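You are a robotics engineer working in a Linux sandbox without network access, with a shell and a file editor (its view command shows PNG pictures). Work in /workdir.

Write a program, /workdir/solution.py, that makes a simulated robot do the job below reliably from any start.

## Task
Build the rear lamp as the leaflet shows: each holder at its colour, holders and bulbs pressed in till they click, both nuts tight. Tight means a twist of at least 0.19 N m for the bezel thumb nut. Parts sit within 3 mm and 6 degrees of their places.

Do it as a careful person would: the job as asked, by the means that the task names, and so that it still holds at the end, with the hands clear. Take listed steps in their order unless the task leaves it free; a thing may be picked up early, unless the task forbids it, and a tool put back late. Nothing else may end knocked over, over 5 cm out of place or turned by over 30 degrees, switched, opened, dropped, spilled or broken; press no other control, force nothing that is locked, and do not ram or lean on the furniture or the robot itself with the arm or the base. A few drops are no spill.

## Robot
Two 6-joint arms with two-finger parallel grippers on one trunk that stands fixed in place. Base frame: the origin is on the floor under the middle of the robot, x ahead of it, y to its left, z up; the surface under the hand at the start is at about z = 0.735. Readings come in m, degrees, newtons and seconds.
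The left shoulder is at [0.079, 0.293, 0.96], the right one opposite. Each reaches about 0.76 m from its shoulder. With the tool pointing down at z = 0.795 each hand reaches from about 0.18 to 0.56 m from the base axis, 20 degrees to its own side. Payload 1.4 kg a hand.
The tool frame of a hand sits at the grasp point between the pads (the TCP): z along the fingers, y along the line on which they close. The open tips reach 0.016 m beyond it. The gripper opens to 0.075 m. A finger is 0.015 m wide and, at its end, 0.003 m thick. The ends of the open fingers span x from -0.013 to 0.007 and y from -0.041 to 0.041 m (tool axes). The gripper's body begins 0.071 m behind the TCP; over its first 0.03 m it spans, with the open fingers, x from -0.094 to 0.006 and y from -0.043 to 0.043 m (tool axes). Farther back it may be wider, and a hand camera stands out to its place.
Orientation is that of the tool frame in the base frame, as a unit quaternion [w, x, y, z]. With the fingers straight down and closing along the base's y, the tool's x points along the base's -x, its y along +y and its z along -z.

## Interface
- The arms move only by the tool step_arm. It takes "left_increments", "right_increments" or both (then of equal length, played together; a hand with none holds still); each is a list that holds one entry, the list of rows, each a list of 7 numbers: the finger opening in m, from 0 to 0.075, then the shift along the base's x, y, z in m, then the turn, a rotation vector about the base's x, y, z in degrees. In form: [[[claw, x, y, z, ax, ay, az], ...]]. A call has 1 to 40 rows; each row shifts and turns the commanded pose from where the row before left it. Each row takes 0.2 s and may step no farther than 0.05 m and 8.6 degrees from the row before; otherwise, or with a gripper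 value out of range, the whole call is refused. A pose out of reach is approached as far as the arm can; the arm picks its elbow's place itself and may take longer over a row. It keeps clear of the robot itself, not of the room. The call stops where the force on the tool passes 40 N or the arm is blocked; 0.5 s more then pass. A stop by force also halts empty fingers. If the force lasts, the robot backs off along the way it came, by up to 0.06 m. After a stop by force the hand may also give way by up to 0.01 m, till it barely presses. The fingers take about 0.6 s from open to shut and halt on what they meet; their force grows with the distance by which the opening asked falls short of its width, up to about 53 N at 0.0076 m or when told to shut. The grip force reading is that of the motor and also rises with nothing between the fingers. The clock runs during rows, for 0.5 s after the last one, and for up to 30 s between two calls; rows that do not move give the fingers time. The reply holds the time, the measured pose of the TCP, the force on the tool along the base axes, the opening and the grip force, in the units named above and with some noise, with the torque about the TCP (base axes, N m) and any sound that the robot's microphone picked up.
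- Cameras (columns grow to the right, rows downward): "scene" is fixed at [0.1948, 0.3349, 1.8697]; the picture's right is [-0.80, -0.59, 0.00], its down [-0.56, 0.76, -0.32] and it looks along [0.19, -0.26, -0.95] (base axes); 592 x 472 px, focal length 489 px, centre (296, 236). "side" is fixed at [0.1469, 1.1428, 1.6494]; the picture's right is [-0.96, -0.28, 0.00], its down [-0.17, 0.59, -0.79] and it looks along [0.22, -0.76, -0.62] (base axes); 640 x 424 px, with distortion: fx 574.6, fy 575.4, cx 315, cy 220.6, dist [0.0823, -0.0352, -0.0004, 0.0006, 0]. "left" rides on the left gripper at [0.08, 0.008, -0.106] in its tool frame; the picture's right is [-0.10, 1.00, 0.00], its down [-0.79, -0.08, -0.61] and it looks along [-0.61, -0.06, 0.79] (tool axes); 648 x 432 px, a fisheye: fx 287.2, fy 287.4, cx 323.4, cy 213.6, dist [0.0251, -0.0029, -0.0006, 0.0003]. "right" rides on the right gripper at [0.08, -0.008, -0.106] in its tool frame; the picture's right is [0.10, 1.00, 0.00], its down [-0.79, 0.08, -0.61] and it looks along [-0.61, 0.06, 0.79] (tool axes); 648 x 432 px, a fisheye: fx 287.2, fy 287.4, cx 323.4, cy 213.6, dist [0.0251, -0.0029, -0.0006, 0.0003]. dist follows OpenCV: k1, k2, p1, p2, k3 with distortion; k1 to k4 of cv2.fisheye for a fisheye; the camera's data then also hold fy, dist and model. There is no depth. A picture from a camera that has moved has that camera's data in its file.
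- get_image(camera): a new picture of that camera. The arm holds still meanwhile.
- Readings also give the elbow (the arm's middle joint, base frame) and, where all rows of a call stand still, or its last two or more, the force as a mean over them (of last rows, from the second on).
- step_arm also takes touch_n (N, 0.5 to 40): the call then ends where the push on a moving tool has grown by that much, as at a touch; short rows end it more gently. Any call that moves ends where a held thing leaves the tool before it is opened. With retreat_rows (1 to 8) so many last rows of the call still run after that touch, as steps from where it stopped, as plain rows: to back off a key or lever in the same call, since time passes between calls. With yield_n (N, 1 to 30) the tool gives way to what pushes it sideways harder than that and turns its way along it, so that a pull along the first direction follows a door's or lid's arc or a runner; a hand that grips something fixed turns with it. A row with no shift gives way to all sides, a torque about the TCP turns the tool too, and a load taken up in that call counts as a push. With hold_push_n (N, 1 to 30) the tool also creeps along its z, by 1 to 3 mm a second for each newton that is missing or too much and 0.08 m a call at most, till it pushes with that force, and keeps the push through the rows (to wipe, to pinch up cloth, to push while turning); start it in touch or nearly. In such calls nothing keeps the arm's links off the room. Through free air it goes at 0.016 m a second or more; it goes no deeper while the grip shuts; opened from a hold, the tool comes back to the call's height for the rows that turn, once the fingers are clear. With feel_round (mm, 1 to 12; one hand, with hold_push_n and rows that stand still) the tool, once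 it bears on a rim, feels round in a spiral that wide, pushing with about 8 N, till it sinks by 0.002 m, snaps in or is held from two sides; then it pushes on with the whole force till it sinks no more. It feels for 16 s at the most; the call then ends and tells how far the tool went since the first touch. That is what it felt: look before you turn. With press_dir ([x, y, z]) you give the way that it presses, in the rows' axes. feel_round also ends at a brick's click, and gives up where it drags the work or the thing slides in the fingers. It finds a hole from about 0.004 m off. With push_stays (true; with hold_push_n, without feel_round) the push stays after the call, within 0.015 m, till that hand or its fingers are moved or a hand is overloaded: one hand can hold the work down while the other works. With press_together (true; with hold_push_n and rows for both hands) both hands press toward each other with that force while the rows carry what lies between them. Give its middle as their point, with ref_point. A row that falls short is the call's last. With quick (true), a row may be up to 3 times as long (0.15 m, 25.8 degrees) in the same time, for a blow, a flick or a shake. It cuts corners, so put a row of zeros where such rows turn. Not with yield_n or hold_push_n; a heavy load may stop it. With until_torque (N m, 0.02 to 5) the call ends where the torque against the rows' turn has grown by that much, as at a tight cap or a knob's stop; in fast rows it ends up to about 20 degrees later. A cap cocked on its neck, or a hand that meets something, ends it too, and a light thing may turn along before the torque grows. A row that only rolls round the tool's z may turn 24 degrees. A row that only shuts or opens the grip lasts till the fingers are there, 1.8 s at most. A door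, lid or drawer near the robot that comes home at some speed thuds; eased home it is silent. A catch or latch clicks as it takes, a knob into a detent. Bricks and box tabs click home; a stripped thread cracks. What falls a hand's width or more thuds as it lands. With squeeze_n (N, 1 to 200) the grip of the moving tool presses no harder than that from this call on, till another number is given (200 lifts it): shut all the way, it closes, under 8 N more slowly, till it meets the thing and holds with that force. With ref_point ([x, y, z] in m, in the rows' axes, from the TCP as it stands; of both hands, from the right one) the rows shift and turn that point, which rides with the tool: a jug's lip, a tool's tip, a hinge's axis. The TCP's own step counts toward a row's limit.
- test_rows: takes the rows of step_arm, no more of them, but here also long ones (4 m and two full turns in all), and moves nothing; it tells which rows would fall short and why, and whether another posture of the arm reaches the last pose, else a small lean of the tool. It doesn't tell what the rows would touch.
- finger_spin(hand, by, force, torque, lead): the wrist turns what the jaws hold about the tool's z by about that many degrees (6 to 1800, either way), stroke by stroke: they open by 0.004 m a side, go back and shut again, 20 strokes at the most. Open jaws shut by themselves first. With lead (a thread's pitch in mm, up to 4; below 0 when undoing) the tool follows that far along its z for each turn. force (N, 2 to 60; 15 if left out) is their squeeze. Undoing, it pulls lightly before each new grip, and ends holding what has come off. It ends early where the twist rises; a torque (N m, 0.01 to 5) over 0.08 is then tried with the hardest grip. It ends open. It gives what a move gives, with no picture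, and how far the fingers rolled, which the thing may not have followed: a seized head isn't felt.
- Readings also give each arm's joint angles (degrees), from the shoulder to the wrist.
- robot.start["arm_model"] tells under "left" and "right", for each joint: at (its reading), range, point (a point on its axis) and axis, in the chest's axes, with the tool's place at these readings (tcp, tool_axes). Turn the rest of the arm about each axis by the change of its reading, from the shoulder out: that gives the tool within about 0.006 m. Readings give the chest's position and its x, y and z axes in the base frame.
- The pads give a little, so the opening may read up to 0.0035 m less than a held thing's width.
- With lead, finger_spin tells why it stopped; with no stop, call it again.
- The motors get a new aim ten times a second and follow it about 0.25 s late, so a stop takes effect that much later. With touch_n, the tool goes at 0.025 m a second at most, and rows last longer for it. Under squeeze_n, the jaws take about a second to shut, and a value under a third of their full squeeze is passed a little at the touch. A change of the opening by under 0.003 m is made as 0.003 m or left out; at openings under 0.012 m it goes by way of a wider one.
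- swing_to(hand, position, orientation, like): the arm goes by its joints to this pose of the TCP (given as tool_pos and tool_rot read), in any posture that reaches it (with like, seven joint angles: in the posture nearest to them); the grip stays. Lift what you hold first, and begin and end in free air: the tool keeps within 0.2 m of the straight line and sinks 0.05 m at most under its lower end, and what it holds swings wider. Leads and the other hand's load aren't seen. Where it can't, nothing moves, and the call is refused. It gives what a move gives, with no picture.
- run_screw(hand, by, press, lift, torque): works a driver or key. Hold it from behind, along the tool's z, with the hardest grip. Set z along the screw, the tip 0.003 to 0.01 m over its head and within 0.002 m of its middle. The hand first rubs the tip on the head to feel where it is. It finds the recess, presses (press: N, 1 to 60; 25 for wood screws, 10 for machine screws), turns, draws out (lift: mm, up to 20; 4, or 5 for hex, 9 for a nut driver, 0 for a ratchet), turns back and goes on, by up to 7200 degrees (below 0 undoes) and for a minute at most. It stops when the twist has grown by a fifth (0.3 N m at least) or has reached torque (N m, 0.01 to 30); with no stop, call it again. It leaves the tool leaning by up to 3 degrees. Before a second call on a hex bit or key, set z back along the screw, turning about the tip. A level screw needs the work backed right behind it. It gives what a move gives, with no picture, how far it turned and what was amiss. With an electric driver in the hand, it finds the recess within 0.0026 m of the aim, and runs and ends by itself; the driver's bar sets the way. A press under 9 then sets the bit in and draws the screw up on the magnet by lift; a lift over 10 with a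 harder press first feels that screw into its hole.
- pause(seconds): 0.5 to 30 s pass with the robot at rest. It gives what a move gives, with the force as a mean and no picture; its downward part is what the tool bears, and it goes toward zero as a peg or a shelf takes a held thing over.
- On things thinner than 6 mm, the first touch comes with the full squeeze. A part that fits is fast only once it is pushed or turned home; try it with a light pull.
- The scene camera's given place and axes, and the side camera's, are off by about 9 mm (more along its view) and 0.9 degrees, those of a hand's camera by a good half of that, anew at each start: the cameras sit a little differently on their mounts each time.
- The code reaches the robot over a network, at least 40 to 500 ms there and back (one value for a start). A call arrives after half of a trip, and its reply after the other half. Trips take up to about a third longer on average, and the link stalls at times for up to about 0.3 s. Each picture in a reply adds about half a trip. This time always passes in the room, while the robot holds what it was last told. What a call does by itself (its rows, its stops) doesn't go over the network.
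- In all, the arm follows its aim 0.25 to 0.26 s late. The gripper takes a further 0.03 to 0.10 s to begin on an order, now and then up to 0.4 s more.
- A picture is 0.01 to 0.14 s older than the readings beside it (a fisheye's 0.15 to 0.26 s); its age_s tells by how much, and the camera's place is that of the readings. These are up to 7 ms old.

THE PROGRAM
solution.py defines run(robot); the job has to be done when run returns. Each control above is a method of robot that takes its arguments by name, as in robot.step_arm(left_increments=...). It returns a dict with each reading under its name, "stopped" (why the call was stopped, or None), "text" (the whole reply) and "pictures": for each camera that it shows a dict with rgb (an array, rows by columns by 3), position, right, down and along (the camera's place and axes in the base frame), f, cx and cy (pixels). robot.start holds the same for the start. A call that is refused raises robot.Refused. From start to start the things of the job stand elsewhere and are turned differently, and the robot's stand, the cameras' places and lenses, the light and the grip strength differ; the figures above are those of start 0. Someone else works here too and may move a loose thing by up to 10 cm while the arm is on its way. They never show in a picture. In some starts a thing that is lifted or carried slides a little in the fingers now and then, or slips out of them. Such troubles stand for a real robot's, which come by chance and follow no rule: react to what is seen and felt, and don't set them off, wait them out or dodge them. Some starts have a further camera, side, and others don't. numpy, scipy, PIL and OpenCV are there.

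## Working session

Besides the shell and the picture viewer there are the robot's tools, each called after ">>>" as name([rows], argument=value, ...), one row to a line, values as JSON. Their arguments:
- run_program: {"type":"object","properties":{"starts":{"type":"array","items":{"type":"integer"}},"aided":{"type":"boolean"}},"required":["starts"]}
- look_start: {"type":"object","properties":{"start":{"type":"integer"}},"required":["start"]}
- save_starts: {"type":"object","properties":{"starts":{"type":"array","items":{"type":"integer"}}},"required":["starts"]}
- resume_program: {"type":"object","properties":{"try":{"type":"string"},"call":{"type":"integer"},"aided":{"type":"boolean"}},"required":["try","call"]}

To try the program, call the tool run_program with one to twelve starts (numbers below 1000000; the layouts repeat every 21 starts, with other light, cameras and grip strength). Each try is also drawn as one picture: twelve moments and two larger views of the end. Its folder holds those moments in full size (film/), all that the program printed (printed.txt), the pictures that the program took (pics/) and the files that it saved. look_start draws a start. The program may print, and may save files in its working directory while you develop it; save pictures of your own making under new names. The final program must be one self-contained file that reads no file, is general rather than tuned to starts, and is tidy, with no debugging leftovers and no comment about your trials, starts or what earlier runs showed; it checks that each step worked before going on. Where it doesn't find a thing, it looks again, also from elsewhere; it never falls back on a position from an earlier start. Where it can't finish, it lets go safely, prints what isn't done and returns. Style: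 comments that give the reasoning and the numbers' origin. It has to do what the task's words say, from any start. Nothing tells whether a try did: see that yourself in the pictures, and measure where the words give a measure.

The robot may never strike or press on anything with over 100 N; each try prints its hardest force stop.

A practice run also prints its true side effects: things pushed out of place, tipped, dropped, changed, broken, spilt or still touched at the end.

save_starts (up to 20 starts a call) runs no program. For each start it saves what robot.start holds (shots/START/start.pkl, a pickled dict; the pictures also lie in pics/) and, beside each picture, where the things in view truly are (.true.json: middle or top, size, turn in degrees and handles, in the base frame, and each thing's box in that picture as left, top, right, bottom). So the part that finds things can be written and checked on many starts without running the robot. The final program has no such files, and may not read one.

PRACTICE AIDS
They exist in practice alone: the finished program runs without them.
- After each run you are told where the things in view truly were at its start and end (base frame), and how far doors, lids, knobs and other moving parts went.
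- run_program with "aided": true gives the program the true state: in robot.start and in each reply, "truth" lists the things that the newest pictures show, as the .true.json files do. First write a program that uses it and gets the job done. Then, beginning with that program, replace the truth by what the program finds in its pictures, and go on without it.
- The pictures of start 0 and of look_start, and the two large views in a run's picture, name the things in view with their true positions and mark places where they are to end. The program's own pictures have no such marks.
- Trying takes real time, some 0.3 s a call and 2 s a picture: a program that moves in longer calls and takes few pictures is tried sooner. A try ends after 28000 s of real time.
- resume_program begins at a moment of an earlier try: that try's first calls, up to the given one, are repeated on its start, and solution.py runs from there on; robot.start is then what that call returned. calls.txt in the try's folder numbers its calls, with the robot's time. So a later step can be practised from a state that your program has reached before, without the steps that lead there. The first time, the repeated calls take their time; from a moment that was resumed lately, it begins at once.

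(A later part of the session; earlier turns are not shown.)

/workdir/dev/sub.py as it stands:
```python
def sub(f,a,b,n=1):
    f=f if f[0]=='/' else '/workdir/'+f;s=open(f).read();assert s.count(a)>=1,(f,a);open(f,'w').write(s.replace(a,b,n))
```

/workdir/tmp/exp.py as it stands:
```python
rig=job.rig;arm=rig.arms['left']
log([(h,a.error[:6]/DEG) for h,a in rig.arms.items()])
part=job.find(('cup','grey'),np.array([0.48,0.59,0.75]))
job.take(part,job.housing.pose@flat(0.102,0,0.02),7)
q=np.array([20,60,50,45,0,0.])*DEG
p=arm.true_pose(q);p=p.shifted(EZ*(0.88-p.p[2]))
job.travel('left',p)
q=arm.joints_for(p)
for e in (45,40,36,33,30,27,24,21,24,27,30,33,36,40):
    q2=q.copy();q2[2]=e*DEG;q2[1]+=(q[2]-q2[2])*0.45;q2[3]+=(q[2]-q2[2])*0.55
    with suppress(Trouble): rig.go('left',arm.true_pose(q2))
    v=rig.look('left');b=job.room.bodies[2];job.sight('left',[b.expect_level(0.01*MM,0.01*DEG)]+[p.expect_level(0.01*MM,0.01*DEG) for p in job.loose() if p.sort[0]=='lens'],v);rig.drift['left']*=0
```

```bash
cd /workdir && cat src/p5b_parts*
```

```text
# Tints against the table's: middle, direction of the long axis (degrees), long and short spread.
PAINTS = {"table": ((-0.01, 0), 0, 0.04, 0.04), "wood": ((0.375, -0.18), -60, 0.07, 0.028),
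          "grey": ((0.18, 0.08), -63, 0.08, 0.04), "orange": ((0.71, -0.75), -75, 0.28, 0.09),
          "red": ((1.2, 0.02), 0, 0.27, 0.13), "blue": ((-0.18, 0.62), 0, 0.12, 0.13),
          "brass": ((0.32, -0.5), -72, 0.18, 0.055), "amber": ((0.62, -0.14), -45, 0.16, 0.1)}
PAINT_OF = {"white": "grey", "clear": "grey", ("lens", "amber"): "orange"}


def paint_of(sort):
    return list(PAINTS).index(PAINT_OF.get(sort) or PAINT_OF.get(sort[1], sort[1]))


def paint_maps(view):
    """For each paint, the chance that a pixel shows it (0 to 255)."""
    if "paints" not in view.cache:
        tints = cv2.GaussianBlur(view.tints(), (0, 0), 0.8)
        odds = []
        for middle, way, *sd in PAINTS.values():
            d = (tints - np.float32(middle)) @ np.float32(turn(2, way * DEG)[:2, :2] / sd)
            odds.append(1 / np.square(np.square(1 + (d[..., 0] ** 2 + d[..., 1] ** 2) / 6)) / np.float32(np.sqrt(np.prod(sd))))
        view.cache["paints"] = (255 * np.array(odds) / (sum(odds) + 0.01)).astype(np.uint8)
    return view.cache["paints"]


def blank_out(view, bodies):
    """Takes the grey furniture out of a view's grey paint, so that grey parts stand out, and the
    leaflet, which has pictures of all the parts, out of the view altogether. What is bright on the
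    dark housing stays, as it may be a part that lies there."""
    rows, cols = view.rgb.shape[:2]
    bright = cv2.dilate(np.uint8(view.colours()[..., 2] > 0), np.ones((5, 5))) > 0
    rays = view.ray(grid(np.arange(0, rows, 2) + 0.5, np.arange(0, cols, 2) + 0.5)[:, ::-1])
    for body in bodies:
        if body.shape.grey:
            met = np.any([box.met_by(body.pose.into(view.camera.p), rays @ body.pose.R)
                          for box in body.shape.solids if isinstance(box, Box)], 0)
            layer = view.open_pixels() if body.shape is LEAFLET else paint_maps(view)[list(PAINTS).index("grey")]
            layer *= np.kron(~met.reshape(rows // 2, -1), np.ones((2, 2), bool)) | (bright & (body.shape is HOUSING))


def room_distance(points, bodies, reach=15 * MM):
    """Distance of points to the table, or to the nearest body that is within reach of them."""
    x, y, z = (np.ascontiguousarray(points[..., i]) for i in range(3))
    gap, low, high = z - TABLE, np.array([x.min(), y.min(), z.min()]) if x.size else 0, [x.max(), y.max(), z.max()] if x.size else 0
    for body in bodies:
        middle, radius = body.middle, body.shape.radius
        if np.linalg.norm(middle - np.clip(middle, low, high)) < radius + np.max(reach):
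            near = (x - middle[0]) ** 2 + (y - middle[1]) ** 2 + (z - middle[2]) ** 2 < (radius + reach) ** 2
            gap[near] = np.minimum(gap[near], body.distance(points[near]))
    return gap


class Votes:
    """Cells of space over the table, each with the share of views that show each paint there."""
    CELL = 4 * MM

    def __init__(self, views, xs, ys, top):
        axes = np.arange(*xs, self.CELL), np.arange(*ys, self.CELL), TABLE + np.arange(6 * MM, top, 1.5 * self.CELL)
        self.size, self.cells = tuple(map(len, axes)), grid(*axes)
        votes, self.weight = np.zeros((len(PAINTS), len(self.cells)), np.float32), np.zeros(len(self.cells), np.float32)
        for view in views:
            reach = np.linalg.norm(self.cells - view.camera.p, axis=1)
            near = np.nonzero(reach < 0.34)[0]
            uv = view.project(self.cells[near])
            shown = sample(view.open_pixels(), uv, cv2.INTER_NEAREST) > 0
            near, (col, row) = near[shown], np.round(uv[shown]).astype(int).T
            votes[:, near] += paint_maps(view)[:, row, col] / 255 * (0.2 / reach[near]) ** 2
            self.weight[near] += (0.2 / reach[near]) ** 2
        self.share = votes / (self.weight + 0.3)

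    def peaks(self, sort, bodies, count):
        """Places where a part of this sort may be, likeliest first."""
        kind, share = KINDS[sort[0]], self.share[paint_of(sort)].reshape(self.size)
        blur = kind.width / 4 / self.CELL
        share = ndimage.gaussian_filter(share, (blur, blur, 0)) - ndimage.gaussian_filter(share, (2.5 * blur, 2.5 * blur, 0))
        some = share > 0.02
        height = room_distance(self.cells[some.ravel()], bodies)
        share[some] *= np.exp(-0.5 * ((height - min(kind.width, kind.length) / 2) / (7 * MM)) ** 2)
        tops = np.nonzero(((share == ndimage.maximum_filter(share, (5, 5, 9))) & (share > 0.03)).ravel())[0]
        places = self.cells[tops[np.argsort(-share.ravel()[tops])]]
        return list(places[unclaimed(places, bodies)][:count])


def within(points, xs, ys):
    return (points[..., 0] > xs[0]) & (points[..., 0] < xs[1]) & (points[..., 1] > ys[0]) & (points[..., 1] < ys[1])


def unclaimed(points, bodies):
    """Which of the points are not where a known part already is."""
    free = np.ones(len(points), bool)
    for part in [body for body in bodies if isinstance(body, Part)]:
        free &= np.linalg.norm((points - part.middle)[:, :2], axis=1) > part.kind.width / 2 + 4 * MM
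    return free


def views_of(views, point, radius, count=7):
    """The nearest views that show a ball round the point."""
    ball = point + radius * np.r_[np.eye(3), -np.eye(3)[:2]]
    ranked = sorted((np.linalg.norm(view.camera.p - point) / (view.sees(ball).mean() ** 2 + 1e-3), i) for i, view in enumerate(views))
    return [views[i] for reach, i in ranked[:count] if reach < FARTHEST]


def unrest(kind, poses, bodies):
    """By how much a part at these poses sinks into things, or lacks support to some side."""
    skin = poses.out(kind.skin)
    gap = room_distance(skin, bodies)
    out = turn(2, np.arange(8) * np.pi / 4)[..., 0] @ np.swapaxes(skin - poses.out(kind.middle[None]), -1, -2)
    return np.maximum(-gap.min(-1), np.where(out > -3 * MM, gap[..., None, :], 1).min(-1).max(-1))


def likely_poses(views, sort, centre, bodies, count=3):
    """Tries a part in every direction and at every shift within reach against the pictures'
    edges and paints. A small shift only slides its outline, so each view is scored once."""
    kind, frames = KINDS[sort[0]], directions(14 * DEG)
    shifts = grid(span(15 * MM, 1.5 * MM), span(15 * MM, 1.5 * MM), span(10 * MM, 2 * MM))
    score = np.zeros((len(frames), len(shifts)), np.float32)
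    for view in views:
        toward = unit(view.camera.p - centre) @ frames
        R = frames @ turn(2, np.arctan2(toward[:, 1], toward[:, 0]))
        outline = kind.outlines[np.round(np.arccos(np.clip(toward[:, 2], -1, 1)) / np.pi * 36).astype(int)]
        pose = Pose(centre - R @ kind.middle, R)
        uv, normal = view.across(pose.out(outline[..., :3]).reshape(-1, 3), (outline[..., 3:] @ np.swapaxes(R, 1, 2)).reshape(-1, 3))
        way = np.round(np.arctan2(normal[:, 1], normal[:, 0]) * 8 / np.pi).astype(int).reshape(len(R), -1) % 8
        slide = np.round(view.project(centre + shifts) - view.project(centre)).astype(int)
        low, size, pad = slide.min(0), np.ptp(slide, axis=0) + 1, 200
        shown = view.open_pixels()
        maps = np.concatenate([view.edge_maps(), paint_maps(view)[None, paint_of(sort)]]) * shown + 60 * (1 - shown)
        windows = np.lib.stride_tricks.sliding_window_view(np.pad(maps, ((0, 0), (pad, pad), (pad, pad)), constant_values=60), size[::-1], (1, 2))
        for layer, pixels, weight in ((way, uv.reshape(len(R), -1, 2), 0.7), (8, view.project(pose.out(kind.core)), 0.3)):
            corner = np.clip(np.round(pixels).astype(int) + low + pad, 0, np.array(windows.shape[2:0:-1]) - 1)
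            total = windows[layer, corner[..., 1], corner[..., 0]].sum(1, dtype=np.uint16)
            score += total[:, slide[:, 1] - low[1], slide[:, 0] - low[0]] * np.float32(weight / 255 / pixels.shape[1] / len(views))
    best = np.argpartition(-score, 6, axis=1)[:, :6].ravel()
    which = np.repeat(np.arange(len(frames)), 6)
    poses = Pose(centre + shifts[best] - frames[which] @ kind.middle, frames[which])
    score = score[which, best] - 0.015 * np.maximum(unrest(kind, poses, bodies) / MM - 2.5, 0)
    score += usualness(poses.axis)
    found = []
    for k in np.argsort(-score):
        if score[k] < max(0.2, score.max() - 0.06) or len(found) == count:
            break
        if all(angle_between(poses[k].axis, pose.axis) > 40 * DEG for pose in found):
            found.append(poses[k])
    return found


def paint_share(views, part, others):
    """How much of what shows of the part has its paint; of a clear bulb, 0.4 is all that can be asked."""
    points, shares = part.pose.out(part.kind.core), []
    for view in views:
        shown = view.sees(points)
        for body in others:
            shown &= ~body.hides(points, view.camera.p)
        shares += list(sample(paint_maps(view)[paint_of(part.sort)], view.project(points[shown])) / 255)
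    return min(sum(shares) / max(len(shares), 1) / (0.4 if part.sort == ("bulb", "clear") else 1), 1)


FIXED = VIEW_SD / 100
# The least rating at which a part is believed: about midway between those of real parts and of
# their look-alikes, such as the housing's coloured rings.
PRESENT = {"holder": 0.6, "cup": 0.52, "bulb": 0.48, "lens": 0.53, "nut": 0.45}


def rating(views, part, others):
    """How well the pictures bear out the part at its pose, by its paint and by those of its edges
    that do not run along a known body's (0 to 1)."""
    def its_own(view, uv, normal):
        own = np.ones(len(uv), bool)
        for body in others:
            if body not in view.cache:
                local, tangents, _ = body.visible_edges(view, others)
                view.cache[body] = view.across(body.pose.out(local), tangents @ body.pose.R.T)
            gap, across = uv[:, None] - view.cache[body][0], view.cache[body][1]
            own &= ~((np.abs(np.sum(gap * across, -1)) < 1.5) & (np.linalg.norm(gap, axis=-1) < 6) & (np.abs(normal @ across.T) > 0.9)).any(1)
        return own

    return agreement(views, part, others, its_own)[0] ** 0.7 * paint_share(views, part, others) ** 0.3


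def usualness(axis):
    """Parts mostly stand, often lie, and are hardly ever upside down."""
    return 0.02 * axis[..., 2] + 0.02 * (axis[..., 2] > 0.9)


def refine(views, part, others, resting=False):
    """Fits a part to the views, which stay as they were, and rates the result. One that rests
    squarely on something keeps its height and tilt, and is the likelier for it."""
    tools = [view.tool for view in views]
    part.expect(*(([3 * MM, 3 * MM, 0.2 * MM], [0.2 * DEG, 0.2 * DEG, 8 * DEG]) if resting else ([3 * MM] * 3, [6 * DEG] * 3)))
    fit(views, [part], others, (3, 2), view_sd=VIEW_SD / 2)
    merit = rating(views, part, others) + usualness(part.pose.axis) + 0.06 * resting
    for view, tool in zip(views, tools):
        view.put(tool)
    return merit - 0.04 * max(abs(unrest(part.kind, part.pose, others)) / MM - 1.2, 0)


def at_rest(kind, pose, bodies):
    """The pose set square on what is under it, standing or lying, if it is near such a rest."""
    tilt = min((0, kind.lies, np.pi), key=lambda tilt: abs(np.arccos(np.clip(pose.axis[2], -1, 1)) - tilt))
    R, pivot = turn(2, np.arctan2(*pose.axis[1::-1])) @ turn(1, tilt), EZ * kind.grips[0]
    heights = span(6 * MM, 0.4 * MM)[:, None] * EZ
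    poses = Pose(pose.out(pivot) - R @ pivot + heights, np.tile(R, (len(heights), 1, 1)))
    wobble = np.abs(unrest(kind, poses, bodies))
    return poses[wobble.argmin()] if wobble.min() < 1 * MM and angle_between(R[:, 2], pose.axis) < 25 * DEG else None


def candidates(views, sort, pose, others):
    """The part fitted freely from this pose and, where it can, set square: (merit, part) for each."""
    free = Part(sort, pose)
    found = [(refine(views, free, others), free)]
    square = at_rest(free.kind, pose, others) or at_rest(free.kind, free.pose, others)
    if square:
        part = Part(sort, square)
        found.append((refine(views, part, others, True), part))
    for merit, part in found: part.merit = merit   #D
    return found


def rack_places(kind, bodies):
    """The poses in which parts of this kind stand in the rack's holes."""
    y, z = {"holder": (RAILS[0][0], 9.8), "bulb": (RAILS[1][0], 7.5)}.get(kind.name, (None, None))
    return [body.pose @ flat(x * MM, y * MM, z * MM) for body in bodies if body.shape is RACK and z for x in RACK_HOLES]


def standing_bulbs(views, bodies, xs, ys, count=5):
    """Poses in which a bulb may stand on the rack or the board. A clear one takes on the colour of
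    the wood there, so it is its round outline that is looked for."""
    radius, poses = 12.15 * MM, []
    for body in [body for body in bodies if body.shape in (RACK, BOARD)]:
        cells = grid(span(0.15, 2 * MM), span(0.088, 2 * MM), [0])
        tops = np.max([top * MM * (body.shape.distance(cells + EZ * (top - 1) * MM) < 0) for top in (BOARD_TOP, *(top for _, top in RAILS))], 0)
        feet = body.pose.out(cells + EZ * (tops[:, None] - 1.7 * MM))
        centres, total, weight = feet + EZ * KINDS["bulb"].grips[0], np.zeros(len(cells)), np.full(len(cells), 1.0)
        wanted = within(feet, xs, ys) & unclaimed(feet, bodies)
        for view in views:
            near = np.nonzero(wanted & (np.linalg.norm(centres - view.camera.p, axis=1) < 0.26))[0]
            near = near[view.sees(centres[near], radius)]
            toward = unit(view.camera.p - centres[near])
            across = unit(np.cross(toward, EX + EY / 3))
            angles = np.arange(16)[:, None, None] * np.pi / 8
            rim = view.project(centres[near] + radius * (np.cos(angles) * across + np.sin(angles) * np.cross(toward, across)))
            total[near] += np.sqrt(view.edge_support(rim, rim - view.project(centres[near]))).mean(0)
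            weight[near] += 1
        score = (total / weight).reshape(151, -1)
        score = np.where(score == ndimage.maximum_filter(score, 9), score, 0).ravel()
        poses += [(score[k], Pose(feet[k])) for k in np.argsort(-score)[:count] if score[k] > 0]
    standing_bulbs.log = [(round(float(s), 2), (p.p * 1000).round()) for s, p in sorted(poses, key=lambda p: -p[0])]   #D
    return [pose for _, pose in sorted(poses, key=lambda p: -p[0])[:count]]


def leads(views, votes, sort, count, bodies, xs, ys, hints):
    """Where a part of this sort is worth looking for: its middle, and its pose if that can be guessed."""
    kind, hints = KINDS[sort[0]], [hint for hint in hints if hint.sort == sort]
    poses = rack_places(kind, bodies) + [hint.pose for hint in hints]
    poses += standing_bulbs(views, bodies, xs, ys) if sort == ("bulb", "clear") else []
    places = votes.peaks(sort, bodies, 2 * count + 2 + int(4 * np.ptp(ys))) + [hint.middle for hint in hints if not unclaimed(hint.middle[None], bodies)[0]]
    found = [(pose.out(kind.middle), pose) for pose in poses] + [(centre, None) for centre in places]
    return [(centre, pose) for centre, pose in found if within(centre, xs, ys)]


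def find_parts(views, wanted, bodies, xs, ys, hints=()):
    """The wanted parts (sort: number) that show within the bounds, beside the known bodies.
    Big things come first, as they hide small ones; kinds that look alike compete for a place."""
    for view in views:
        blank_out(view, bodies)
    piled = any(body.place and within(body.middle, xs, ys) for body in bodies)
    votes, found = Votes(views, xs, ys, (96 if piled else 56) * MM), []
    for kinds in (("lens", "cup"), ("holder",), ("nut",), ("bulb",)):
        rated, known = [], bodies + found
        for sort in [sort for sort in wanted if sort[0] in kinds and wanted[sort] > 0]:
            for centre, given in leads(views, votes, sort, wanted[sort], known, xs, ys, hints):
                near, others = views_of(views, centre, KINDS[sort[0]].width / 2), [b for b in known if b.distance(centre) < 0.06]
                for pose in [] if len(near) < 2 else [given] if given else likely_poses(near, sort, centre, others):
                    rated += candidates(near, sort, pose, others)
        find_parts.log = getattr(find_parts, "log", [])[-300:] + [p for _, p in rated]   #D
        for merit, part in sorted(rated, key=lambda r: -r[0]):
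            crowded = any(part.crowds(other) for other in bodies + found if isinstance(other, Part))
            if merit > PRESENT[part.kind.name] and not crowded and sum(p.sort == part.sort for p in found) < wanted[part.sort]:
                found.append(part)
    return found


def find_table_ends(views):
    """How far to the right and to the left the table has been seen. A wall stands at its right
    end, and a bench beyond its left one."""
    ys = span(0.95, 4 * MM)
    cells, table = grid(np.arange(0.25, 0.7, 0.01), ys, [TABLE]), False
    for view in views:
        uv = view.project(cells)
        table |= (sample(paint_maps(view)[0] * view.open_pixels(), uv) > 200) & (np.linalg.norm(cells - view.camera.p, axis=1) < 0.7)
    ys = ys[table.reshape(-1, len(ys)).mean(0) > 0.25]
    return np.array([ys.min(), ys.max()])


def find_leaflet(views, bezel):
    """The leaflet stands behind the bezel, and hides a strip of the table that is as wide as itself."""
    votes = Votes(views, (bezel.pose.p[0] - 0.05, bezel.pose.p[0] + 0.26), (bezel.pose.p[1] - 0.45, bezel.pose.p[1] + 0.45), 7 * MM)
    table, found = votes.share[0].reshape(votes.size[:2]), []
    cells = grid(span(0.12, Votes.CELL), span(0.26, Votes.CELL), [0]).reshape(61, -1, 3)
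    for yaw in -np.pi / 2 + span(16 * DEG, 1 * DEG):
        along, behind = np.abs(cells @ turn(2, yaw)[:, 0]), cells @ turn(2, yaw)[:, 1]
        hidden = (along < 0.21) & (behind > 0) & (behind < 0.03)
        around = (along < 0.235) & (behind > -0.012) & (behind < 0.03) & ~hidden
        score = cv2.filter2D(table, -1, np.float32(around / around.sum() - 2 * hidden / hidden.sum()), borderType=cv2.BORDER_CONSTANT)
        score[:20] = score[-12:] = -1
        found.append((score.max(), flat(*votes.cells[score.argmax(), :2], TABLE, yaw)))
    return Body(LEAFLET, max(found, key=lambda f: f[0])[1].shifted(EX * 7 * MM))       # the cells lie 6 mm up
```

```bash
cd /workdir && cat dev/dbg.py; cat dev/y1.py; cat dev/e2.py; cat dev/L.sh dev/R.sh
```

```text
import numpy as np,cv2,pickle,time,os
np.set_printoptions(precision=2,suppress=True,linewidth=220)
OUT=None;CLOCK=[None];N=[0]
s6=np.r_[[1e-3]*3,[np.pi/180]*3]
def log(*a):
    global OUT
    if OUT is None: OUT=open('out.txt' if '/runs/' in os.getcwd() else '/dev/null','w')
    print(f'[{N[0]}]',*[f'{x:.2f}' if isinstance(x,(float,np.floating)) else x for x in a],file=OUT,flush=True)
def heard(r,control):
    N[0]+=1
    L=[l for l in r.get('text','').split('\n') if l and not l.startswith(('left_','right_','t:','chest','left joints','right joints','stops so'))]
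    if L and control!='get_image': log('   >>',control,' / '.join(L)[:600])
def snap(name,view,bodies,others=(),at=None,half=90):
    if '/runs/' not in os.getcwd(): return
    im=(255*(view.rgb/255)**0.7).astype(np.uint8);o=np.zeros(2);k=1.5
    if at is not None:
        k=2.5;o=np.round(view.project(at)-half).astype(int);im=cv2.warpAffine(im,np.float32([[1,0,-o[0]],[0,1,-o[1]]]),(2*half,2*half))
    im=cv2.resize(im,None,fx=k,fy=k,interpolation=cv2.INTER_CUBIC)
    for b in bodies:
        l,t,n=b.visible_edges(view,[*bodies,*others])
        for u in (view.project(b.pose.out(l))-o+0.5)*k-0.5: cv2.circle(im,(int(u[0]*8),int(u[1]*8)),7,(255,0,255),-1,cv2.LINE_AA,3)
    os.makedirs('dbg',exist_ok=True);cv2.imwrite(f'dbg/{N[0]:04d}_{name}.jpg',im[...,::-1])
def keep(job,tag):
    """checkpoint for resume_program"""
    if '/runs/' not in os.getcwd(): return
    g=job.rig;r,rep=g.robot,g.reply;g.robot=None;g.reply=None
    import sys;mod=type(job).__module__
    os.makedirs('ck',exist_ok=True)
    def plain(x,seen={}):
        return x
    try: open(f'ck/{N[0]}.pkl','wb').write(dumps(job))
    finally: g.robot,g.reply=r,rep
    log('checkpoint',tag)
import io
def dumps(job,G=None):
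    G=G or type(job).__init__.__globals__;names={id(v):k for k,v in G.items() if type(v).__name__=='Shape' or isinstance(v,type)}
    names.update({id(v):'KINDS:'+k for k,v in G['KINDS'].items()})
    class P(pickle.Pickler):
        def persistent_id(self,o):
            if id(o) in names and (not isinstance(o,type) or o.__module__==G['Pose'].__module__): return names[id(o)]
    f=io.BytesIO();P(f,2).dump(job);return f.getvalue()
def loads(path,G):
    class U(pickle.Unpickler):
        def persistent_load(self,n): return G['KINDS'][n[6:]] if n.startswith('KINDS:') else G[n]
    return U(open(path,'rb')).load()
def resume(job,robot):
    """if /workdir/tmp/resume names a checkpoint, and this is a resumed try, go on from it"""
    if robot.start['t']>1 and os.path.exists('/workdir/tmp/resume'):
        p=open('/workdir/tmp/resume').read().strip();job=loads(p,type(job).__init__.__globals__);job.rig.robot=robot;job.rig.reply=robot.start;N[0]=int(os.path.basename(p)[:-4])
    return job
def experiment(job,G):
    if job.rig.robot.start['t']>1 and os.path.exists('/workdir/tmp/exp.py'):
        G['job']=job;exec(open('/workdir/tmp/exp.py').read(),G);return True
def stock(views,bodies,wanted,xs,ys,hints,G):
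    if '/runs/' not in os.getcwd(): return
    os.makedirs('stock',exist_ok=True);C=[v.cache for v in views]
    for v in views: v.cache={}
    open(f'stock/{N[0]}.pkl','wb').write(dumps((views,wanted,bodies,xs,ys,hints),G))
    for v,c in zip(views,C): v.cache=c
TRUTH=[None]
_heard=heard
def heard(r,control):
    _heard(r,control)
    if r.get('truth'): TRUTH[0]=r['truth']
def truth(body,tool):
    T=TRUTH[0]
    if not T: return ''
    T=T['things'] if isinstance(T,dict) else T
    m=body.pose.out(body.kind.middle) if hasattr(body,'kind') else body.middle
    t=min(T,key=lambda t:np.linalg.norm(np.array(t['centre'])-m));d=np.array(t['centre'])-m
    if np.linalg.norm(d)>0.035: return ''
    return f"TRUE d {np.round(d*1000,1)} tilt {t.get('tilt')} mine {np.degrees(np.arccos(min(1,body.pose.axis[2]))):.1f}"
def nuts():
    T=TRUTH[0]
    if not T: return ''
    T=T['things'] if isinstance(T,dict) else T
    return [(x['centre'],x['yaw'],x['tilt']) for x in T if 'nut' in x['name'] or 'housing' in x['name']]

T0=time.time()
def clock(): return f"real={time.time()-T0:.0f} cpu={time.process_time():.0f}"
SHORT=os.path.exists('/workdir/tmp/short')
def short(): return SHORT
def trace(e):
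    import traceback
    log('   at',' < '.join(f'{f.name}:{f.lineno}' for f in traceback.extract_tb(e.__traceback__)[::-1]))
LAST={}
def monitor(job):
    if TRUTH[0] is None: return
    T=job.rig.call('get_image',camera='scene').get('truth') or []
    T=T['things'] if isinstance(T,dict) else T
    for t in T:
        old=LAST.setdefault(t['name'],[])
        if old and min(np.linalg.norm(np.array(t['centre'])-o) for o in old)>0.003: log('   MOVED',t['name'],t['centre'],'tilt',t.get('tilt'),'yaw',t.get('yaw'))
    for t in T: LAST[t['name']].append(np.array(t['centre']))
def finish(job): log('FINISH',[s.sort for s in job.undone()],job.rig.reply['t'],clock())
JL=[None]
def joints(rig,hands):
    if '/runs/' not in os.getcwd(): return
    if JL[0] is None: JL[0]=open('joints.txt','w')
    for h in hands:
        a=rig.arms[h]
        print(f'[{N[0]}]',h[0],'raw',np.array(rig.reply.get(h+'_joint angles')),'inv',np.degrees(rig.joints(h)).round(1),'aim',np.degrees(a.inverse(rig.aim[h])).round(1),'lag',(rig.lag(h)/s6).round(1),'F',rig.force(h).round(0),file=JL[0],flush=True)
"""offline plan-level test: y1.py layout[:seed] ..."""
import sys,pickle,time
import S,dbg
from S import *
S.log=lambda *a:None
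def setup(l,seed):
    d=pickle.load(open(f'/workdir/tmp/layout/{l}.pkl','rb'))
    B=[Body(sh,Pose(*b)) for sh,b in zip((HOUSING,BOARD,RACK,BEZEL,LEAFLET,REST),d['B'])]
    F=[Part(so,Pose(p,R)) for so,p,R in d['F']]
    arms={h:Arm(h) for h in HANDS}
    rng=np.random.default_rng(seed)
    for h in HANDS:
        arms[h].error=d['err'][h].copy()
        if seed: arms[h].error[:6]=pickle.load(open(f'/workdir/tmp/layout/{rng.choice(HAVE)}.pkl','rb'))['err'][rng.choice(HANDS)][:6]
    return Room(B+F,d['ends']),arms,B
import glob
HAVE=[int(f.split('/')[-1][:-4]) for f in glob.glob('/workdir/tmp/layout/*.pkl')]
def sim(l,seed):
    room,arms,B=setup(l,seed);A=list(arms.values());housing=B[0];out=[]
    job=Job.__new__(Job);job.room=room;job.arms=arms;job.housing=housing;job.bezel=B[3]
    def move(part,seat,lay_price,tag):
        for _ in range(4):
            cost,grip=plan_grip(room,A,part,seat,lay_price)
            n=seat and in_the_way(room,A,part,seat,lay_price,cost)
            if not n: break
            tag.append(f'[{cost:.0f} clear {n}');move(n,None,3,tag);tag.append(']')
        if grip is None: raise Trouble('no grip')
        arm=arms[grip.hand]
        _,purpose,place=plan_place(room,arm,part,grip,seat,relay_spot(room,A,arm,part,seat),lay_price)
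        tag.append(f'{grip.hand[0]}{purpose}{cost:.0f}'+('' if abs(grip.width-part.kind.width)<1e-4 else f'w{grip.width*1000:.0f}'))
        g=part.pose@grip.hold;up=g.shifted(way_out(g)*55*MM)
        route(room,arm,PARK[grip.hand],up,WIDE)
        room.bodies.remove(part);skin=grip.hold.inv().out(part.skin)
        lift=part.kind.entry-part.kind.seat+31*MM if purpose in('home','loose') else 35*MM
        try: route(room,arm,g.shifted(way_out(g)*45*MM),place.shifted(EZ*lift)@grip.hold,grip.width,skin)
        finally: room.bodies.append(part)
        part.pose=place
        if purpose=='stand': part.pose=at_rest(part.kind,place,[]) or flat(*place.p[:2],TABLE)
        return purpose
    job.clear_away=lambda part:move(part,None,3,out)
    home=job.clear_home()
    for h in HANDS: job.post_grip(h,home)
    housing.pose=home
    for step in STEPS:
        tag=[]
        try:
            if step.sort[0]=='bezel':
                bezel=B[3]
                for _ in range(2):
                    places=housing.pose@flat(0,0,POST_TOP*MM)@Pose(np.zeros((2,3)),turn(2,[0,np.pi]))
                    cost,grip,place=plan_carry(room,A,bezel,ACROSS_BEZEL,66*MM,places);tag.append(f'across{cost:.0f}');fin=cost<8
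                    if not fin:
                        cost,grip,place=plan_carry(room,A,bezel,BY_WEB,18*MM,*bezel_spots(room,A,bezel));tag.append(f'web{cost:.0f}')
                    if grip is None: raise Trouble('no bezel grip')
                    arm=arms[grip.hand];g=bezel.pose@grip.hold
                    route(room,arm,PARK[grip.hand],g.shifted(way_out(g)*55*MM),WIDE)
                    tag.append(f'slack{arm.slack(g.shifted(way_out(g)*55*MM))/DEG:.0f}')
                    room.bodies.remove(bezel)
                    try: route(room,arm,g.shifted(way_out(g)*45*MM),place.shifted(EZ*(59 if fin else 35)*MM)@grip.hold,grip.width,grip.hold.inv().out(bezel.skin))
                    finally: room.bodies.append(bezel)
                    bezel.pose=place
                    if fin: bezel.place=housing.pose.inv()@place;break
                else: raise Trouble('bezel not on')
            else:
                seat=housing.pose@flat(step.x*MM,0,KINDS[step.sort[0]].seat)
                known=sorted((p for p in job.loose() if p.sort==step.sort),key=lambda p:np.linalg.norm(p.middle-seat.p))
                if not known: out.append(f'({step.sort} missing)');continue
                part=known[0]
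                if len(viewpoints(room,arms['left' if part.middle[1]>0 else 'right'],part.middle,4))<3: tag.append('FEWVIEWS')
                for lay_price in (7,15,30,60):
                    if move(part,seat,lay_price,tag) in('home','loose'): part.place=housing.pose.inv()@part.pose;break
                else: raise Trouble('loop')
        except Trouble as e: tag.append(f'FAIL({e})')
        if len(tag)>1 or not tag[0].endswith(('home0','home1','home2')): out.append(step.sort[0]+':'+' '.join(tag))
    return out
if __name__=='__main__':
  for a in sys.argv[1:]:
    l,seed=(list(map(int,a.split(':')))+[0])[:2];t=time.time()
    try: o=sim(l,seed)
    except Trouble as e: o=[f'FAIL {e}']
    print(a,f'{time.time()-t:.0f}s',' | '.join(o),flush=True)
from sub import sub
def cut(f,a,b,new):
    f='/workdir/src/'+f;s=open(f).read();i=s.index(a);j=s.index(b,i) if b else len(s);open(f,'w').write(s[:i]+new+s[j:])
if __name__=='__main__':
  cut('p5b_parts.py','def refine(','def rack_places(','''def refine(views, part, others, resting=False):
    """Fits a part to the views, which stay as they were, and rates the result. One that rests
    squarely on something keeps its height and tilt, and is the likelier for it."""
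    tools = [view.tool for view in views]
    part.expect(*(([3 * MM, 3 * MM, 0.2 * MM], [0.2 * DEG, 0.2 * DEG, 8 * DEG]) if resting else ([3 * MM] * 3, [6 * DEG] * 3)))
    fit(views, [part], others, (3, 2), view_sd=VIEW_SD / 2)
    merit = rating(views, part, others) + usualness(part.pose.axis) + 0.06 * resting
    for view, tool in zip(views, tools):
        view.put(tool)
    return merit - 0.04 * max(abs(unrest(part.kind, part.pose, others)) / MM - 1.2, 0)


def at_rest(kind, pose, bodies):
    """The pose set square on what is under it, standing or lying, if it is near such a rest."""
    tilt = min((0, kind.lies, np.pi), key=lambda tilt: abs(np.arccos(np.clip(pose.axis[2], -1, 1)) - tilt))
    R, pivot = turn(2, np.arctan2(*pose.axis[1::-1])) @ turn(1, tilt), EZ * kind.grips[0]
    heights = span(6 * MM, 0.4 * MM)[:, None] * EZ
    poses = Pose(pose.out(pivot) - R @ pivot + heights, np.tile(R, (len(heights), 1, 1)))
    wobble = np.abs(unrest(kind, poses, bodies))
    return poses[wobble.argmin()] if wobble.min() < 1 * MM and angle_between(R[:, 2], pose.axis) < 25 * DEG else None


def candidates(views, sort, pose, others):
    """The part fitted freely from this pose and, where it can, set square: (merit, part) for each."""
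    free = Part(sort, pose)
    found = [(refine(views, free, others), free)]
    square = at_rest(free.kind, pose, others) or at_rest(free.kind, free.pose, others)
    if square:
        part = Part(sort, square)
        found.append((refine(views, part, others, True), part))
    for merit, part in found: part.merit = merit   #D
    return found


''')
  sub('src/p5b_parts.py','''                    part = Part(sort, pose)
                    rated.append((refine(near, part, others), part))
                    part.merit = rated[-1][0]   #D
''','''                    rated += candidates(near, sort, pose, others)
''')
  sub('src/p7_plan.py','balls += [(x, y, -78, 17)','balls += [(x, y, -78, 20)')
  sub('src/p7_plan.py','''    for play in (11 * MM, 7 * MM, 4 * MM):
        options.append(room.strain(arm, poses, min(width + play, WIDE)))''','''    for play, price in ((11 * MM, 0), (7 * MM, 0.7), (4 * MM, 2.5)):
        options.append(room.strain(arm, poses, min(width + play, WIDE)) + price)''')
  sub('src/p7_plan.py','np.where(gap > -1.5 * MM,','np.where(gap > -1 * MM,')
  sub('src/p7_plan.py','destinations(arm, part.kind, grip.final,','destinations(room, arm, part, grip.final,')
  cut('p7_plan.py','def destinations(',None,'''def destinations(room, arm, part, final, seat, spot, leaning, lay_price, leeway):
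    """Where a hold with this lean can bring a part: purpose, its price, the poses, their own prices."""
    kind = part.kind
    if final and abs(leaning) < MOST_LEAN[kind.name] + leeway:
        yield "home", abs(leaning), spun(seat), 0
    elif final and kind.name == "bulb" and abs(leaning) < 66 * DEG:
        yield "loose", 1.5 + (leaning < 0), spun(seat), 0       # leaning backward, the globe hides the holder
    # The hand can lean by some 40 degrees either way before it meets the table, which is hardly enough
    # to stand up a lying part. Let go a little askew, the part rights itself: it would topple at 25.
    for askew in np.array([0, 6, 12]) * DEG if kind.name != "bulb" and abs(leaning) < 66 * DEG else ():
        R = turn(2, SPINS) @ turn(1, np.sign(leaning) * askew)
        yield "stand", 2.5 + 20 * leeway + (askew / (9 * DEG)) ** 2, set_on(kind, spot, R), 0
    if abs(leaning) > 25 * DEG:
        places = set_on(kind, spot, turn(2, SPINS) @ turn(1, np.sign(leaning) * kind.lies))
        toward = np.arctan2(places.axis[:, 1], places.axis[:, 0]) + np.pi
        after = places.out(EZ[None] * kind.grips[0])[:, 0], lean(toward, 40 * DEG)       # the hold that will stand it up
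        after = Pose(after[0] - after[1][..., 2] * (TIP - kind.bite), after[1])
        yield "lay", lay_price + 20 * leeway, places, np.minimum(room.strain(arm, after, kind.width + LET_GO, [part]), 6) - 0.8


def set_on(kind, spot, R):
    """The poses with these axes at which a part touches the table with its middle over the spot."""
    return Pose(spot - R @ kind.middle - EZ * ((kind.skin - kind.middle) @ R[0, 2]).min(), R)


''')
  cut('p9_job.py','    def follow(','class Job(','''    def fitted(self, view, guess, start):
        tool, body = view.tool, self.body
        body.pose = tool @ guess
        body.expect([1 * MM, 0.4 * MM, 1 * MM], [1 * DEG, 1.5 * DEG, 1 * DEG], tool.R).pose = tool @ start
        fit([view], [body], view_sd=FIXED, reaches=(3, 2))
        view.put(tool)
        return agreement([view], body)[0], tool.inv() @ body.pose

    def follow(self, view):
        """Finds the body between the fingers. The pads hold it on their middle plane, in which it
        may slide and turn. One camera hardly sees a slide along its line of sight, so there it is
        taken to have gone the way its weight pulls; and only a much better fit is believed."""
        body, tool, centre = self.body, view.tool, self.held.out(self.grip.hold.out([0, 0, TIP / 2]))
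        share, held = self.fitted(view, self.taken, self.held)
        slides, tries = np.arange(-3, 13, 0.75)[:, None] * MM * unit(-tool.R[2] * [1, 0, 1]), []
        for pitch in span(24 * DEG, 4 * DEG):
            turned = Pose(centre, turn(1, pitch)) @ Pose(-centre) @ self.held
            body.pose = tool @ turned
            score = support([view], body, slides @ tool.R.T) - 0.003 * (np.linalg.norm(slides, axis=1) / MM + abs(pitch) / DEG)
            tries.append((score.max(), turned.shifted(slides[score.argmax()])))
        start = max(tries, key=lambda t: t[0])[1]
        if np.linalg.norm(start.p - held.p) > 1.5 * MM:
            better, slid = self.fitted(view, start, start)
            log("SLID?", share, better, slid.minus(self.held) / s6)   #D
            if better > max(share + 0.15, 0.5):
                log("SLID")   #D
                share, held, self.taken = better, slid, start
        self.held, body.pose = held, tool @ held
        log("in hand", share, self.held.minus(self.taken) / s6, dbg.truth(body, tool))   #D
        return share


''')
  cut('p9_job.py','        self.lower(hand, goal(), (12, 5, 0))','    def shut(','''        self.hover(hand, goal(), 11 * MM)
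        self.lower(hand, goal(), (4, 0))
        if (self.rig.tool(hand).p - goal().p)[2] > 2 * MM:
            self.lower(hand, goal(), (0,))
        if (self.rig.tool(hand).p - goal().p)[2] > 3 * MM:
            raise Trouble("the hand has met something on its way down")

''')
  sub('src/p9_job.py','''        load.taken = load.held = load.taken.shifted(EY * (load.taken.out(grip.hold.p) - grip.hold.inv().out(grip.hold.p))[1] * -1)
''','''        load.taken = load.held = load.taken.shifted(-EY * load.taken.out(grip.hold.p)[1])       # the pads centre it
''')
  sub('src/p9_job.py','''        shown = self.holds(hand) and self.loads[hand].follow(view) > SHOWS
''','''        shown = self.holds(hand) and self.loads[hand].follow(view) > 0.2
''')
  cut('p9_job.py','    def assemble(','    def insert(','''    def assemble(self, hand, place, x, loosely):
        part = self.loads[hand].body
        kind, entry = part.kind, part.kind.entry - part.kind.seat
        goal = self.line_up(hand, place, (entry + 16 * MM, entry + 7 * MM))
        if kind.name == "nut":
            self.screw_on(hand, goal, entry)
        elif kind.name in ("holder", "bulb"):
            goal = self.insert(hand, goal, entry)
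            home = not loosely and self.press(hand, goal)
            if loosely:
                self.push(hand, goal.shifted(EZ * 3 * MM), 2)
                self.ease(hand)
            self.let_go(hand)
            if not (home or self.press_again(part, place) or self.press_again(part, place)):
                raise Trouble(f"the {part} does not click")
        else:
            goal = self.insert(hand, goal, entry)
            self.push(hand, goal, 3)
            self.ease(hand)
            self.let_go(hand)
            self.check_seat(hand, part, place)
        self.fitted[part] = place
        self.ride()

''')
  cut('p9_job.py','    def insert(','    def hover(','''    def push(self, hand, goal, newtons):
        """Leads the load to where it is with the tool at this pose, and on with this force."""
        load = self.loads[hand]
        stopped = self.rig.push(hand, goal, load.lag, newtons, (goal @ load.held).out(load.body.shape.middle))
        log("   push", ((goal @ load.held).p[2] - TABLE) / MM, newtons, "->", (self.rig.tool(hand) @ load.held).minus(goal @ load.held) / s6, self.rig.force(hand), stopped or "")   #D
        return stopped

    def ease(self, hand):
        """Takes the force off, or the hand would spring down as it opens."""
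        self.push(hand, self.rig.tool(hand), 0)

    def insert(self, hand, goal, entry):
        """Feels for the way in, `entry` above the seat. Returns the goal as it has been felt."""
        rig, load = self.rig, self.loads[hand]
        for offset in SEEK:
            target = goal.shifted(offset)
            self.hover(hand, target, entry + 2.5 * MM)
            load.lag = rig.lag(hand)
            self.push(hand, target.shifted(EZ * (entry - 2 * MM)), 0)
            self.push(hand, target.shifted(EZ * max(entry - 7 * MM, 0)), 9 if load.body.kind.name == "holder" else 2)
            if (rig.tool(hand).p - goal.p)[2] < entry - 3 * MM:
                return goal.shifted((rig.tool(hand).p - goal.p) * [0.5, 0.5, 0] + offset / 2)
            self.push(hand, target.shifted(EZ * (entry + 6 * MM)), 0)
        raise Trouble(f"the {load.body} does not go in")

    def press(self, hand, goal):
        """Presses harder and harder till it clicks; push fits take up to 25 N (task sheet)."""
        heard = self.rig.clicks
        for newtons in (10, 15, 20, 25, 30, 35):
            if self.push(hand, goal, newtons) or self.rig.clicks > heard:
                break
        self.ease(hand)
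        return self.rig.clicks > heard

''')
  cut('p9_job.py','''        load = self.shut(part, grip, kind.squeeze)
        self.insert(''','    def check_seat(','''        load = self.shut(part, grip, kind.squeeze)
        home = self.press(hand, self.rig.tool(hand).shifted(-EZ * 3 * MM))
        self.let_go(hand)
        return home

''')
  sub('src/p9_job.py','''        load = self.shut(part, grip, kind.squeeze)
        home''','''        self.shut(part, grip, kind.squeeze)
        home''')
  sub('src/p9_job.py','''            raise Trouble(f"the {part} does not sit right")
        self.fitted[part] = place
''','''            raise Trouble(f"the {part} does not sit right")

    def screw_on(self, hand, goal, entry):
        self.hover(hand, goal, entry + 2.5 * MM)
        self.loads[hand].lag = self.rig.lag(hand)
        dbg.keep(self, "nut over stud")   #D
        raise Missing("stop")

    # ---- the bezel -------------------------------------------------------------------------

    def find_bezel(self):
        bezel = self.bezel
        for half, turning in ((0.01, 3 * DEG), (0.13, 40 * DEG)):
            old, views = bezel.pose, []
            for x, y in grid(span(0.1, 0.1), span(half, 0.12)):
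                self.look_round(views, old.out([x, y, 0]), 2)
            self.register(views)
            found = [search_flat(views, BEZEL, z, old.p[0] + np.array([-half, half]), old.p[1] + np.array([-half, half]), old.yaw + span(turning, 0.7 * DEG))
                     for z in {old.p[2], TABLE}]
            for body in found:
                fit(views, [body], self.room.others(bezel))
            share, body = max(((agreement(views, body, self.room.others(bezel))[0], body) for body in found), key=lambda f: f[0])
            log("bezel", share, body.pose.p * 1000, body.pose.yaw / DEG)   #D
            if share > 0.55:
                bezel.pose = body.pose
                return
        raise Missing("the bezel is not to be found")

    def fit_bezel(self, attempt):
        """On the lamp the lenses fill its holes, so it has to be held across its width. An arm can
        do that only near by: from the rest it is first fetched by its middle web."""
        bezel, seat = self.bezel, flat(0, 0, POST_TOP * MM)
        for _ in range(2):
            self.find_bezel()
            places = self.housing.pose @ seat @ Pose(np.zeros((2, 3)), turn(2, [0, np.pi]))
            cost, grip, place = plan_carry(self.room, self.arms.values(), bezel, ACROSS_BEZEL, 66 * MM, places)
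            log("across", cost)   #D
            if cost < 8:
                self.pick_up(bezel, grip, 200)
                return self.lay_bezel(grip.hand, self.housing.pose.inv() @ place)
            cost, grip, place = plan_carry(self.room, self.arms.values(), bezel, BY_WEB, 18 * MM, *bezel_spots(self.room, self.arms.values(), bezel))
            log("web", cost, place and place.p, place and place.yaw / DEG)   #D
            if grip is None:
                break
            self.pick_up(bezel, grip, 200)
            self.set_down(grip.hand, place)
            bezel.pose = flat(*bezel.pose.p[:2], TABLE, bezel.pose.yaw)
            dbg.keep(self, "bezel staged")   #D
        raise Trouble("the bezel cannot be gripped")

    def lay_bezel(self, hand, place):
        entry, load = (STUD_TOP - POST_TOP) * MM, self.loads[hand]
        goal = self.line_up(hand, place, (entry + 16 * MM, entry + 7 * MM))
        self.hover(hand, goal, entry + 2.5 * MM)
        load.lag = self.rig.lag(hand)
        dbg.keep(self, "bezel over studs")   #D
        raise Missing("stop")
''')
  sub('src/p9_job.py','''            if sort[0] == "bezel":
                return
            self.persist(self.fit_part, sort, x)
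''','''            self.persist(*([self.fit_bezel] if sort[0] == "bezel" else [self.fit_part, sort, x]))
''')
  sub('src/p9_job.py','''    def __init__(self, body, grip, taken):
        self.body, self.grip, self.taken, self.held = body, grip, taken, taken
''','''    def __init__(self, body, grip, taken, lag):
        self.body, self.grip, self.taken, self.held = body, grip, taken, taken
        self.lag = lag                   # of the arm's joints, before the load last touched anything
''')
  sub('src/p9_job.py','Load(body, grip, self.rig.tool(hand).inv() @ body.pose)','Load(body, grip, self.rig.tool(hand).inv() @ body.pose, self.rig.lag(hand))')
  sub('src/p9_job.py','''        loads, lags = [self.shut(housing, grip, 200) for grip in posts], {hand: rig.lag(hand) for hand in HANDS}''','''        loads = [self.shut(housing, grip, 200) for grip in posts]''')
  sub('src/p9_job.py','lags[load.grip.hand])','load.lag)')
  open('/workdir/src/p7_plan.py','a').write('''# Holds on the bezel, a plate of 5 mm: across its width, with the fingertips just over what it lies
# on, and through its two middle holes, which lets the hand lean as far as the reach needs.
ACROSS_BEZEL = grips(EZ * 2.5 * MM, 2 * MM, [0, np.pi], np.array([-7, -3, 3]) * DEG)
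BY_WEB = grips(EZ * 2.5 * MM, 5 * MM, [np.pi / 2, -np.pi / 2], np.arange(0, 54, 3) * DEG)


def plan_carry(room, arms, body, holds, width, places, extra=0):
    """The best hand, hold and place for carrying a flat body: cost, grip and place."""
    best = np.inf, None, None
    for arm in arms:
        poses, opening = body.pose @ holds, min(width + 11 * MM, WIDE)
        cost = room.strain(arm, poses.shifted(EZ * 3 * MM), opening, [body])
        for k in np.argsort(cost)[:4]:
            if cost[k] < best[0]:
                lifted = places.shifted(EZ * max(0, -lowest(places[:1] @ holds[k], width)[0]))
                total = cost[k] + room.strain(arm, (lifted @ holds[k]).shifted(EZ * 3 * MM), opening, [body]) + extra
                if total.min() < best[0]:
                    best = total.min(), Grip(arm.hand, holds[k], width, opening), lifted[total.argmin()]
    return best


def bezel_spots(room, arms, bezel):
    """Bare places on the table where the bezel can be taken across its width, and their prices."""
    x, y, yaw = grid(np.arange(0.39, 0.48, 0.015), span(0.24, 0.03), bezel.pose.yaw + span(45 * DEG, 7.5 * DEG)).T
    places = Pose(np.c_[x, y, np.full(len(x), TABLE)], turn(2, yaw))
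    rim = places.out(bezel.skin[bezel.skin[:, 2] > 0]) + EZ * 20 * MM
    free = np.minimum(np.min([body.distance(rim - EZ * 20 * MM).min(1) for body in room.others(bezel)], 0), 25 * MM)
    keep = np.nonzero(free > max(free.max() - 10 * MM, 3 * MM))[0]
    after = np.min([room.strain(arm, (places[keep] @ ACROSS_BEZEL[k]).shifted(EZ * 4 * MM), WIDE, [bezel]) for arm in arms for k in (0, 3)], 0)
    return places[keep], after + (25 * MM - free[keep]) / (10 * MM)


''')
  sub('src/p7_plan.py','''    rim = places.out(bezel.skin[bezel.skin[:, 2] > 0]) + EZ * 20 * MM
    free = np.minimum(np.min([body.distance(rim - EZ * 20 * MM).min(1)''','''    rim = places.out(bezel.skin[bezel.skin[:, 2] > 0])
    free = np.minimum(np.min([body.distance(rim).min(1)''')
#!/bin/bash
grep -E "checkpoint|TROUBLE|   at |SEAT|purpose|plate|across|web|SLID$|>>|tighten|stir|AIM|MOVED|FINISH|grip (left|right)" /workdir/runs/$1*/out.txt | grep -v "heard: snap$" | cut -c1-${2:-170}
#!/bin/bash
# R.sh run from to [width]
awk -v a=$2 -v b=$3 '{n=substr($1,2)+0; if(n>=a&&n<=b)print}' /workdir/runs/$1*/out.txt | sed -e 's/  */ /g' | cut -c1-${4:-190}
```

```bash
cd /workdir && cat > dev/e2.py <<'E'
from sub import sub
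def cut(f,a,b,new):
    f='/workdir/src/'+f;s=open(f).read();i=s.index(a);j=s.index(b,i) if b else len(s);open(f,'w').write(s[:i]+new+s[j:])
E
rm -f tmp/resume tmp/exp.py; dev/R.sh 030_start202 664 745 200 | grep -v "lowered" | head -50
```

```text
[664] MOVED reflector cup [0.294, -0.036, 0.768] tilt 0 yaw 120.00
[664] checkpoint 7 ('cup', 'grey') t=1112.4 real=988 cpu=114
[672] found grey cup [479.38 592.53 754.67] tilt 16.27 merit 0.69 [ 0.12 0.03 -0.76]
[672] grip grey cup left cost 0.43 tilt 6.64 width 50.40 opening 61.40
[675] sight q [ 32.42 70.97 30.33 81.68 -7.73 -105.66] 0.86 150 drift [-1.06 -0.97 -0.47 0.07 0.07 -0.02] moved in tool [-0.77 0.97 -0.46 1.22 -1.97 0.2 ]
[677] sight q [ 32.77 72.75 30.31 80.79 -8.85 -106.1 ] 0.91 150 drift [ 0.65 -2.77 -0.45 -0.03 -0.06 -0.05] moved in tool [ 2.01 -1.74 -0.17 1.08 -0.75 0.12]
[682] hover 0 [ 5.03 4.51 -0.26]
[686] shut 49.80 of 50.40 22.70 [-0.24 -0.24 -0.54 -0.04 0.21 0.09]
[688] SLID? 0.30 0.46 [ 1.73 -0.24 7.95 0.07 0.59 0.01]
[688] in hand 0.30 [-0.12 -0.33 0.6 0.67 0.17 0.12] TRUE d [ 4.4 -1.8 -0.8] tilt 15 mine 18.9
[688] purpose home
[691] SLID? 0.25 0.50 [-3.85 0.21 6.98 0.37 -8.46 0.08]
[691] in hand 0.25 [ 0.32 -0.36 0.04 0.54 0.04 0.1 ] TRUE d [-7.5 -3.5 2.2] tilt 5 mine 0.4
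[691] sight q [-50.94 58.39 55.64 68.83 -12.72 66.73] 0.73 341 drift [ 0.87 0.51 0.28 0.01 0.02 -0.04] moved in tool [ 3.12 -0.87 1.06 -0.02 0.02 0.11]
[693] SLID? 0.29 0.59 [-1.36 0.1 7.69 -1.43 0.03 -0.25]
[693] SLID
[693] in hand 0.59 [-0.07 0.1 0.3 -1.43 0.03 -0.25] TRUE d [-7.6 -3.8 10. ] tilt 5 mine 1.8
[693] sight q [-51.57 59.04 57.67 66.12 -12.9 67.29] 0.79 326 drift [ 0.28 0.26 0.09 0.04 0.05 -0.03] moved in tool [-0.08 -0.09 -0.51 -0.08 -0.05 0.05]
[698] hover 0 [ 0.44 -1.03 3.66]
[699] push 38.00 0 -> [ 1.09 -1.72 3.15 -0.32 -0.21 -0.01] [ 0.42 -0.54 0.23] 
[700] push 33.00 2 -> [ 0.1 0.95 -1.36 0.11 -0.04 0.05] [-0.82 0.36 0.92] 
[701] push 20.00 2.50 -> [ 0.32 -0.56 10.11 -0.09 -0.3 -0.03] [ 1.2 -1.23 5.41] 
[702] push 30.11 0 -> [-0.32 -0.39 1.25 -0.27 0.31 0.02] [-0.22 -0.04 0.46] 
[705] sight q [-51.15 55.03 58.61 67.48 -13.82 66.71] 0.71 381 drift [-0.13 -0.01 -1.22 0.17 0.15 -0. ] moved in tool [-1.3 0.43 -1.24 0.1 -0.08 -0.18]
[705] SEAT ('cup', 'grey') 102 [-0.22 -0.1 1.44 -0.88 0.11 0. ] 0.29
[705] TROUBLE the cup does not sit right
[705] at check_seat:2360 < assemble:2318 < put_in:2272 < work:2542
[706] MOVED reflector cup [0.277, -0.11, 0.781] tilt 37 yaw -15.00
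[719] plate 6 0.81 [295.28 0.94 735. ] -89.49 [0.5 0.59 0.22 0.07 0.07 0.06]
[719] SEAT ('cup', 'grey') -102 [-0.07 0.62 -0.6 -0.1 -0.05 0. ] 0.85
[719] SEAT ('cup', 'grey') -34 [-0.17 -0.36 -0.43 -0.05 -0.35 -0.04] 0.80
[719] SEAT ('cup', 'grey') 34 [-0.07 0.35 -0.41 -0.71 -0.39 0.08] 0.85
[743] checkpoint 7 ('cup', 'grey') t=1256.1 real=1093 cpu=124
```

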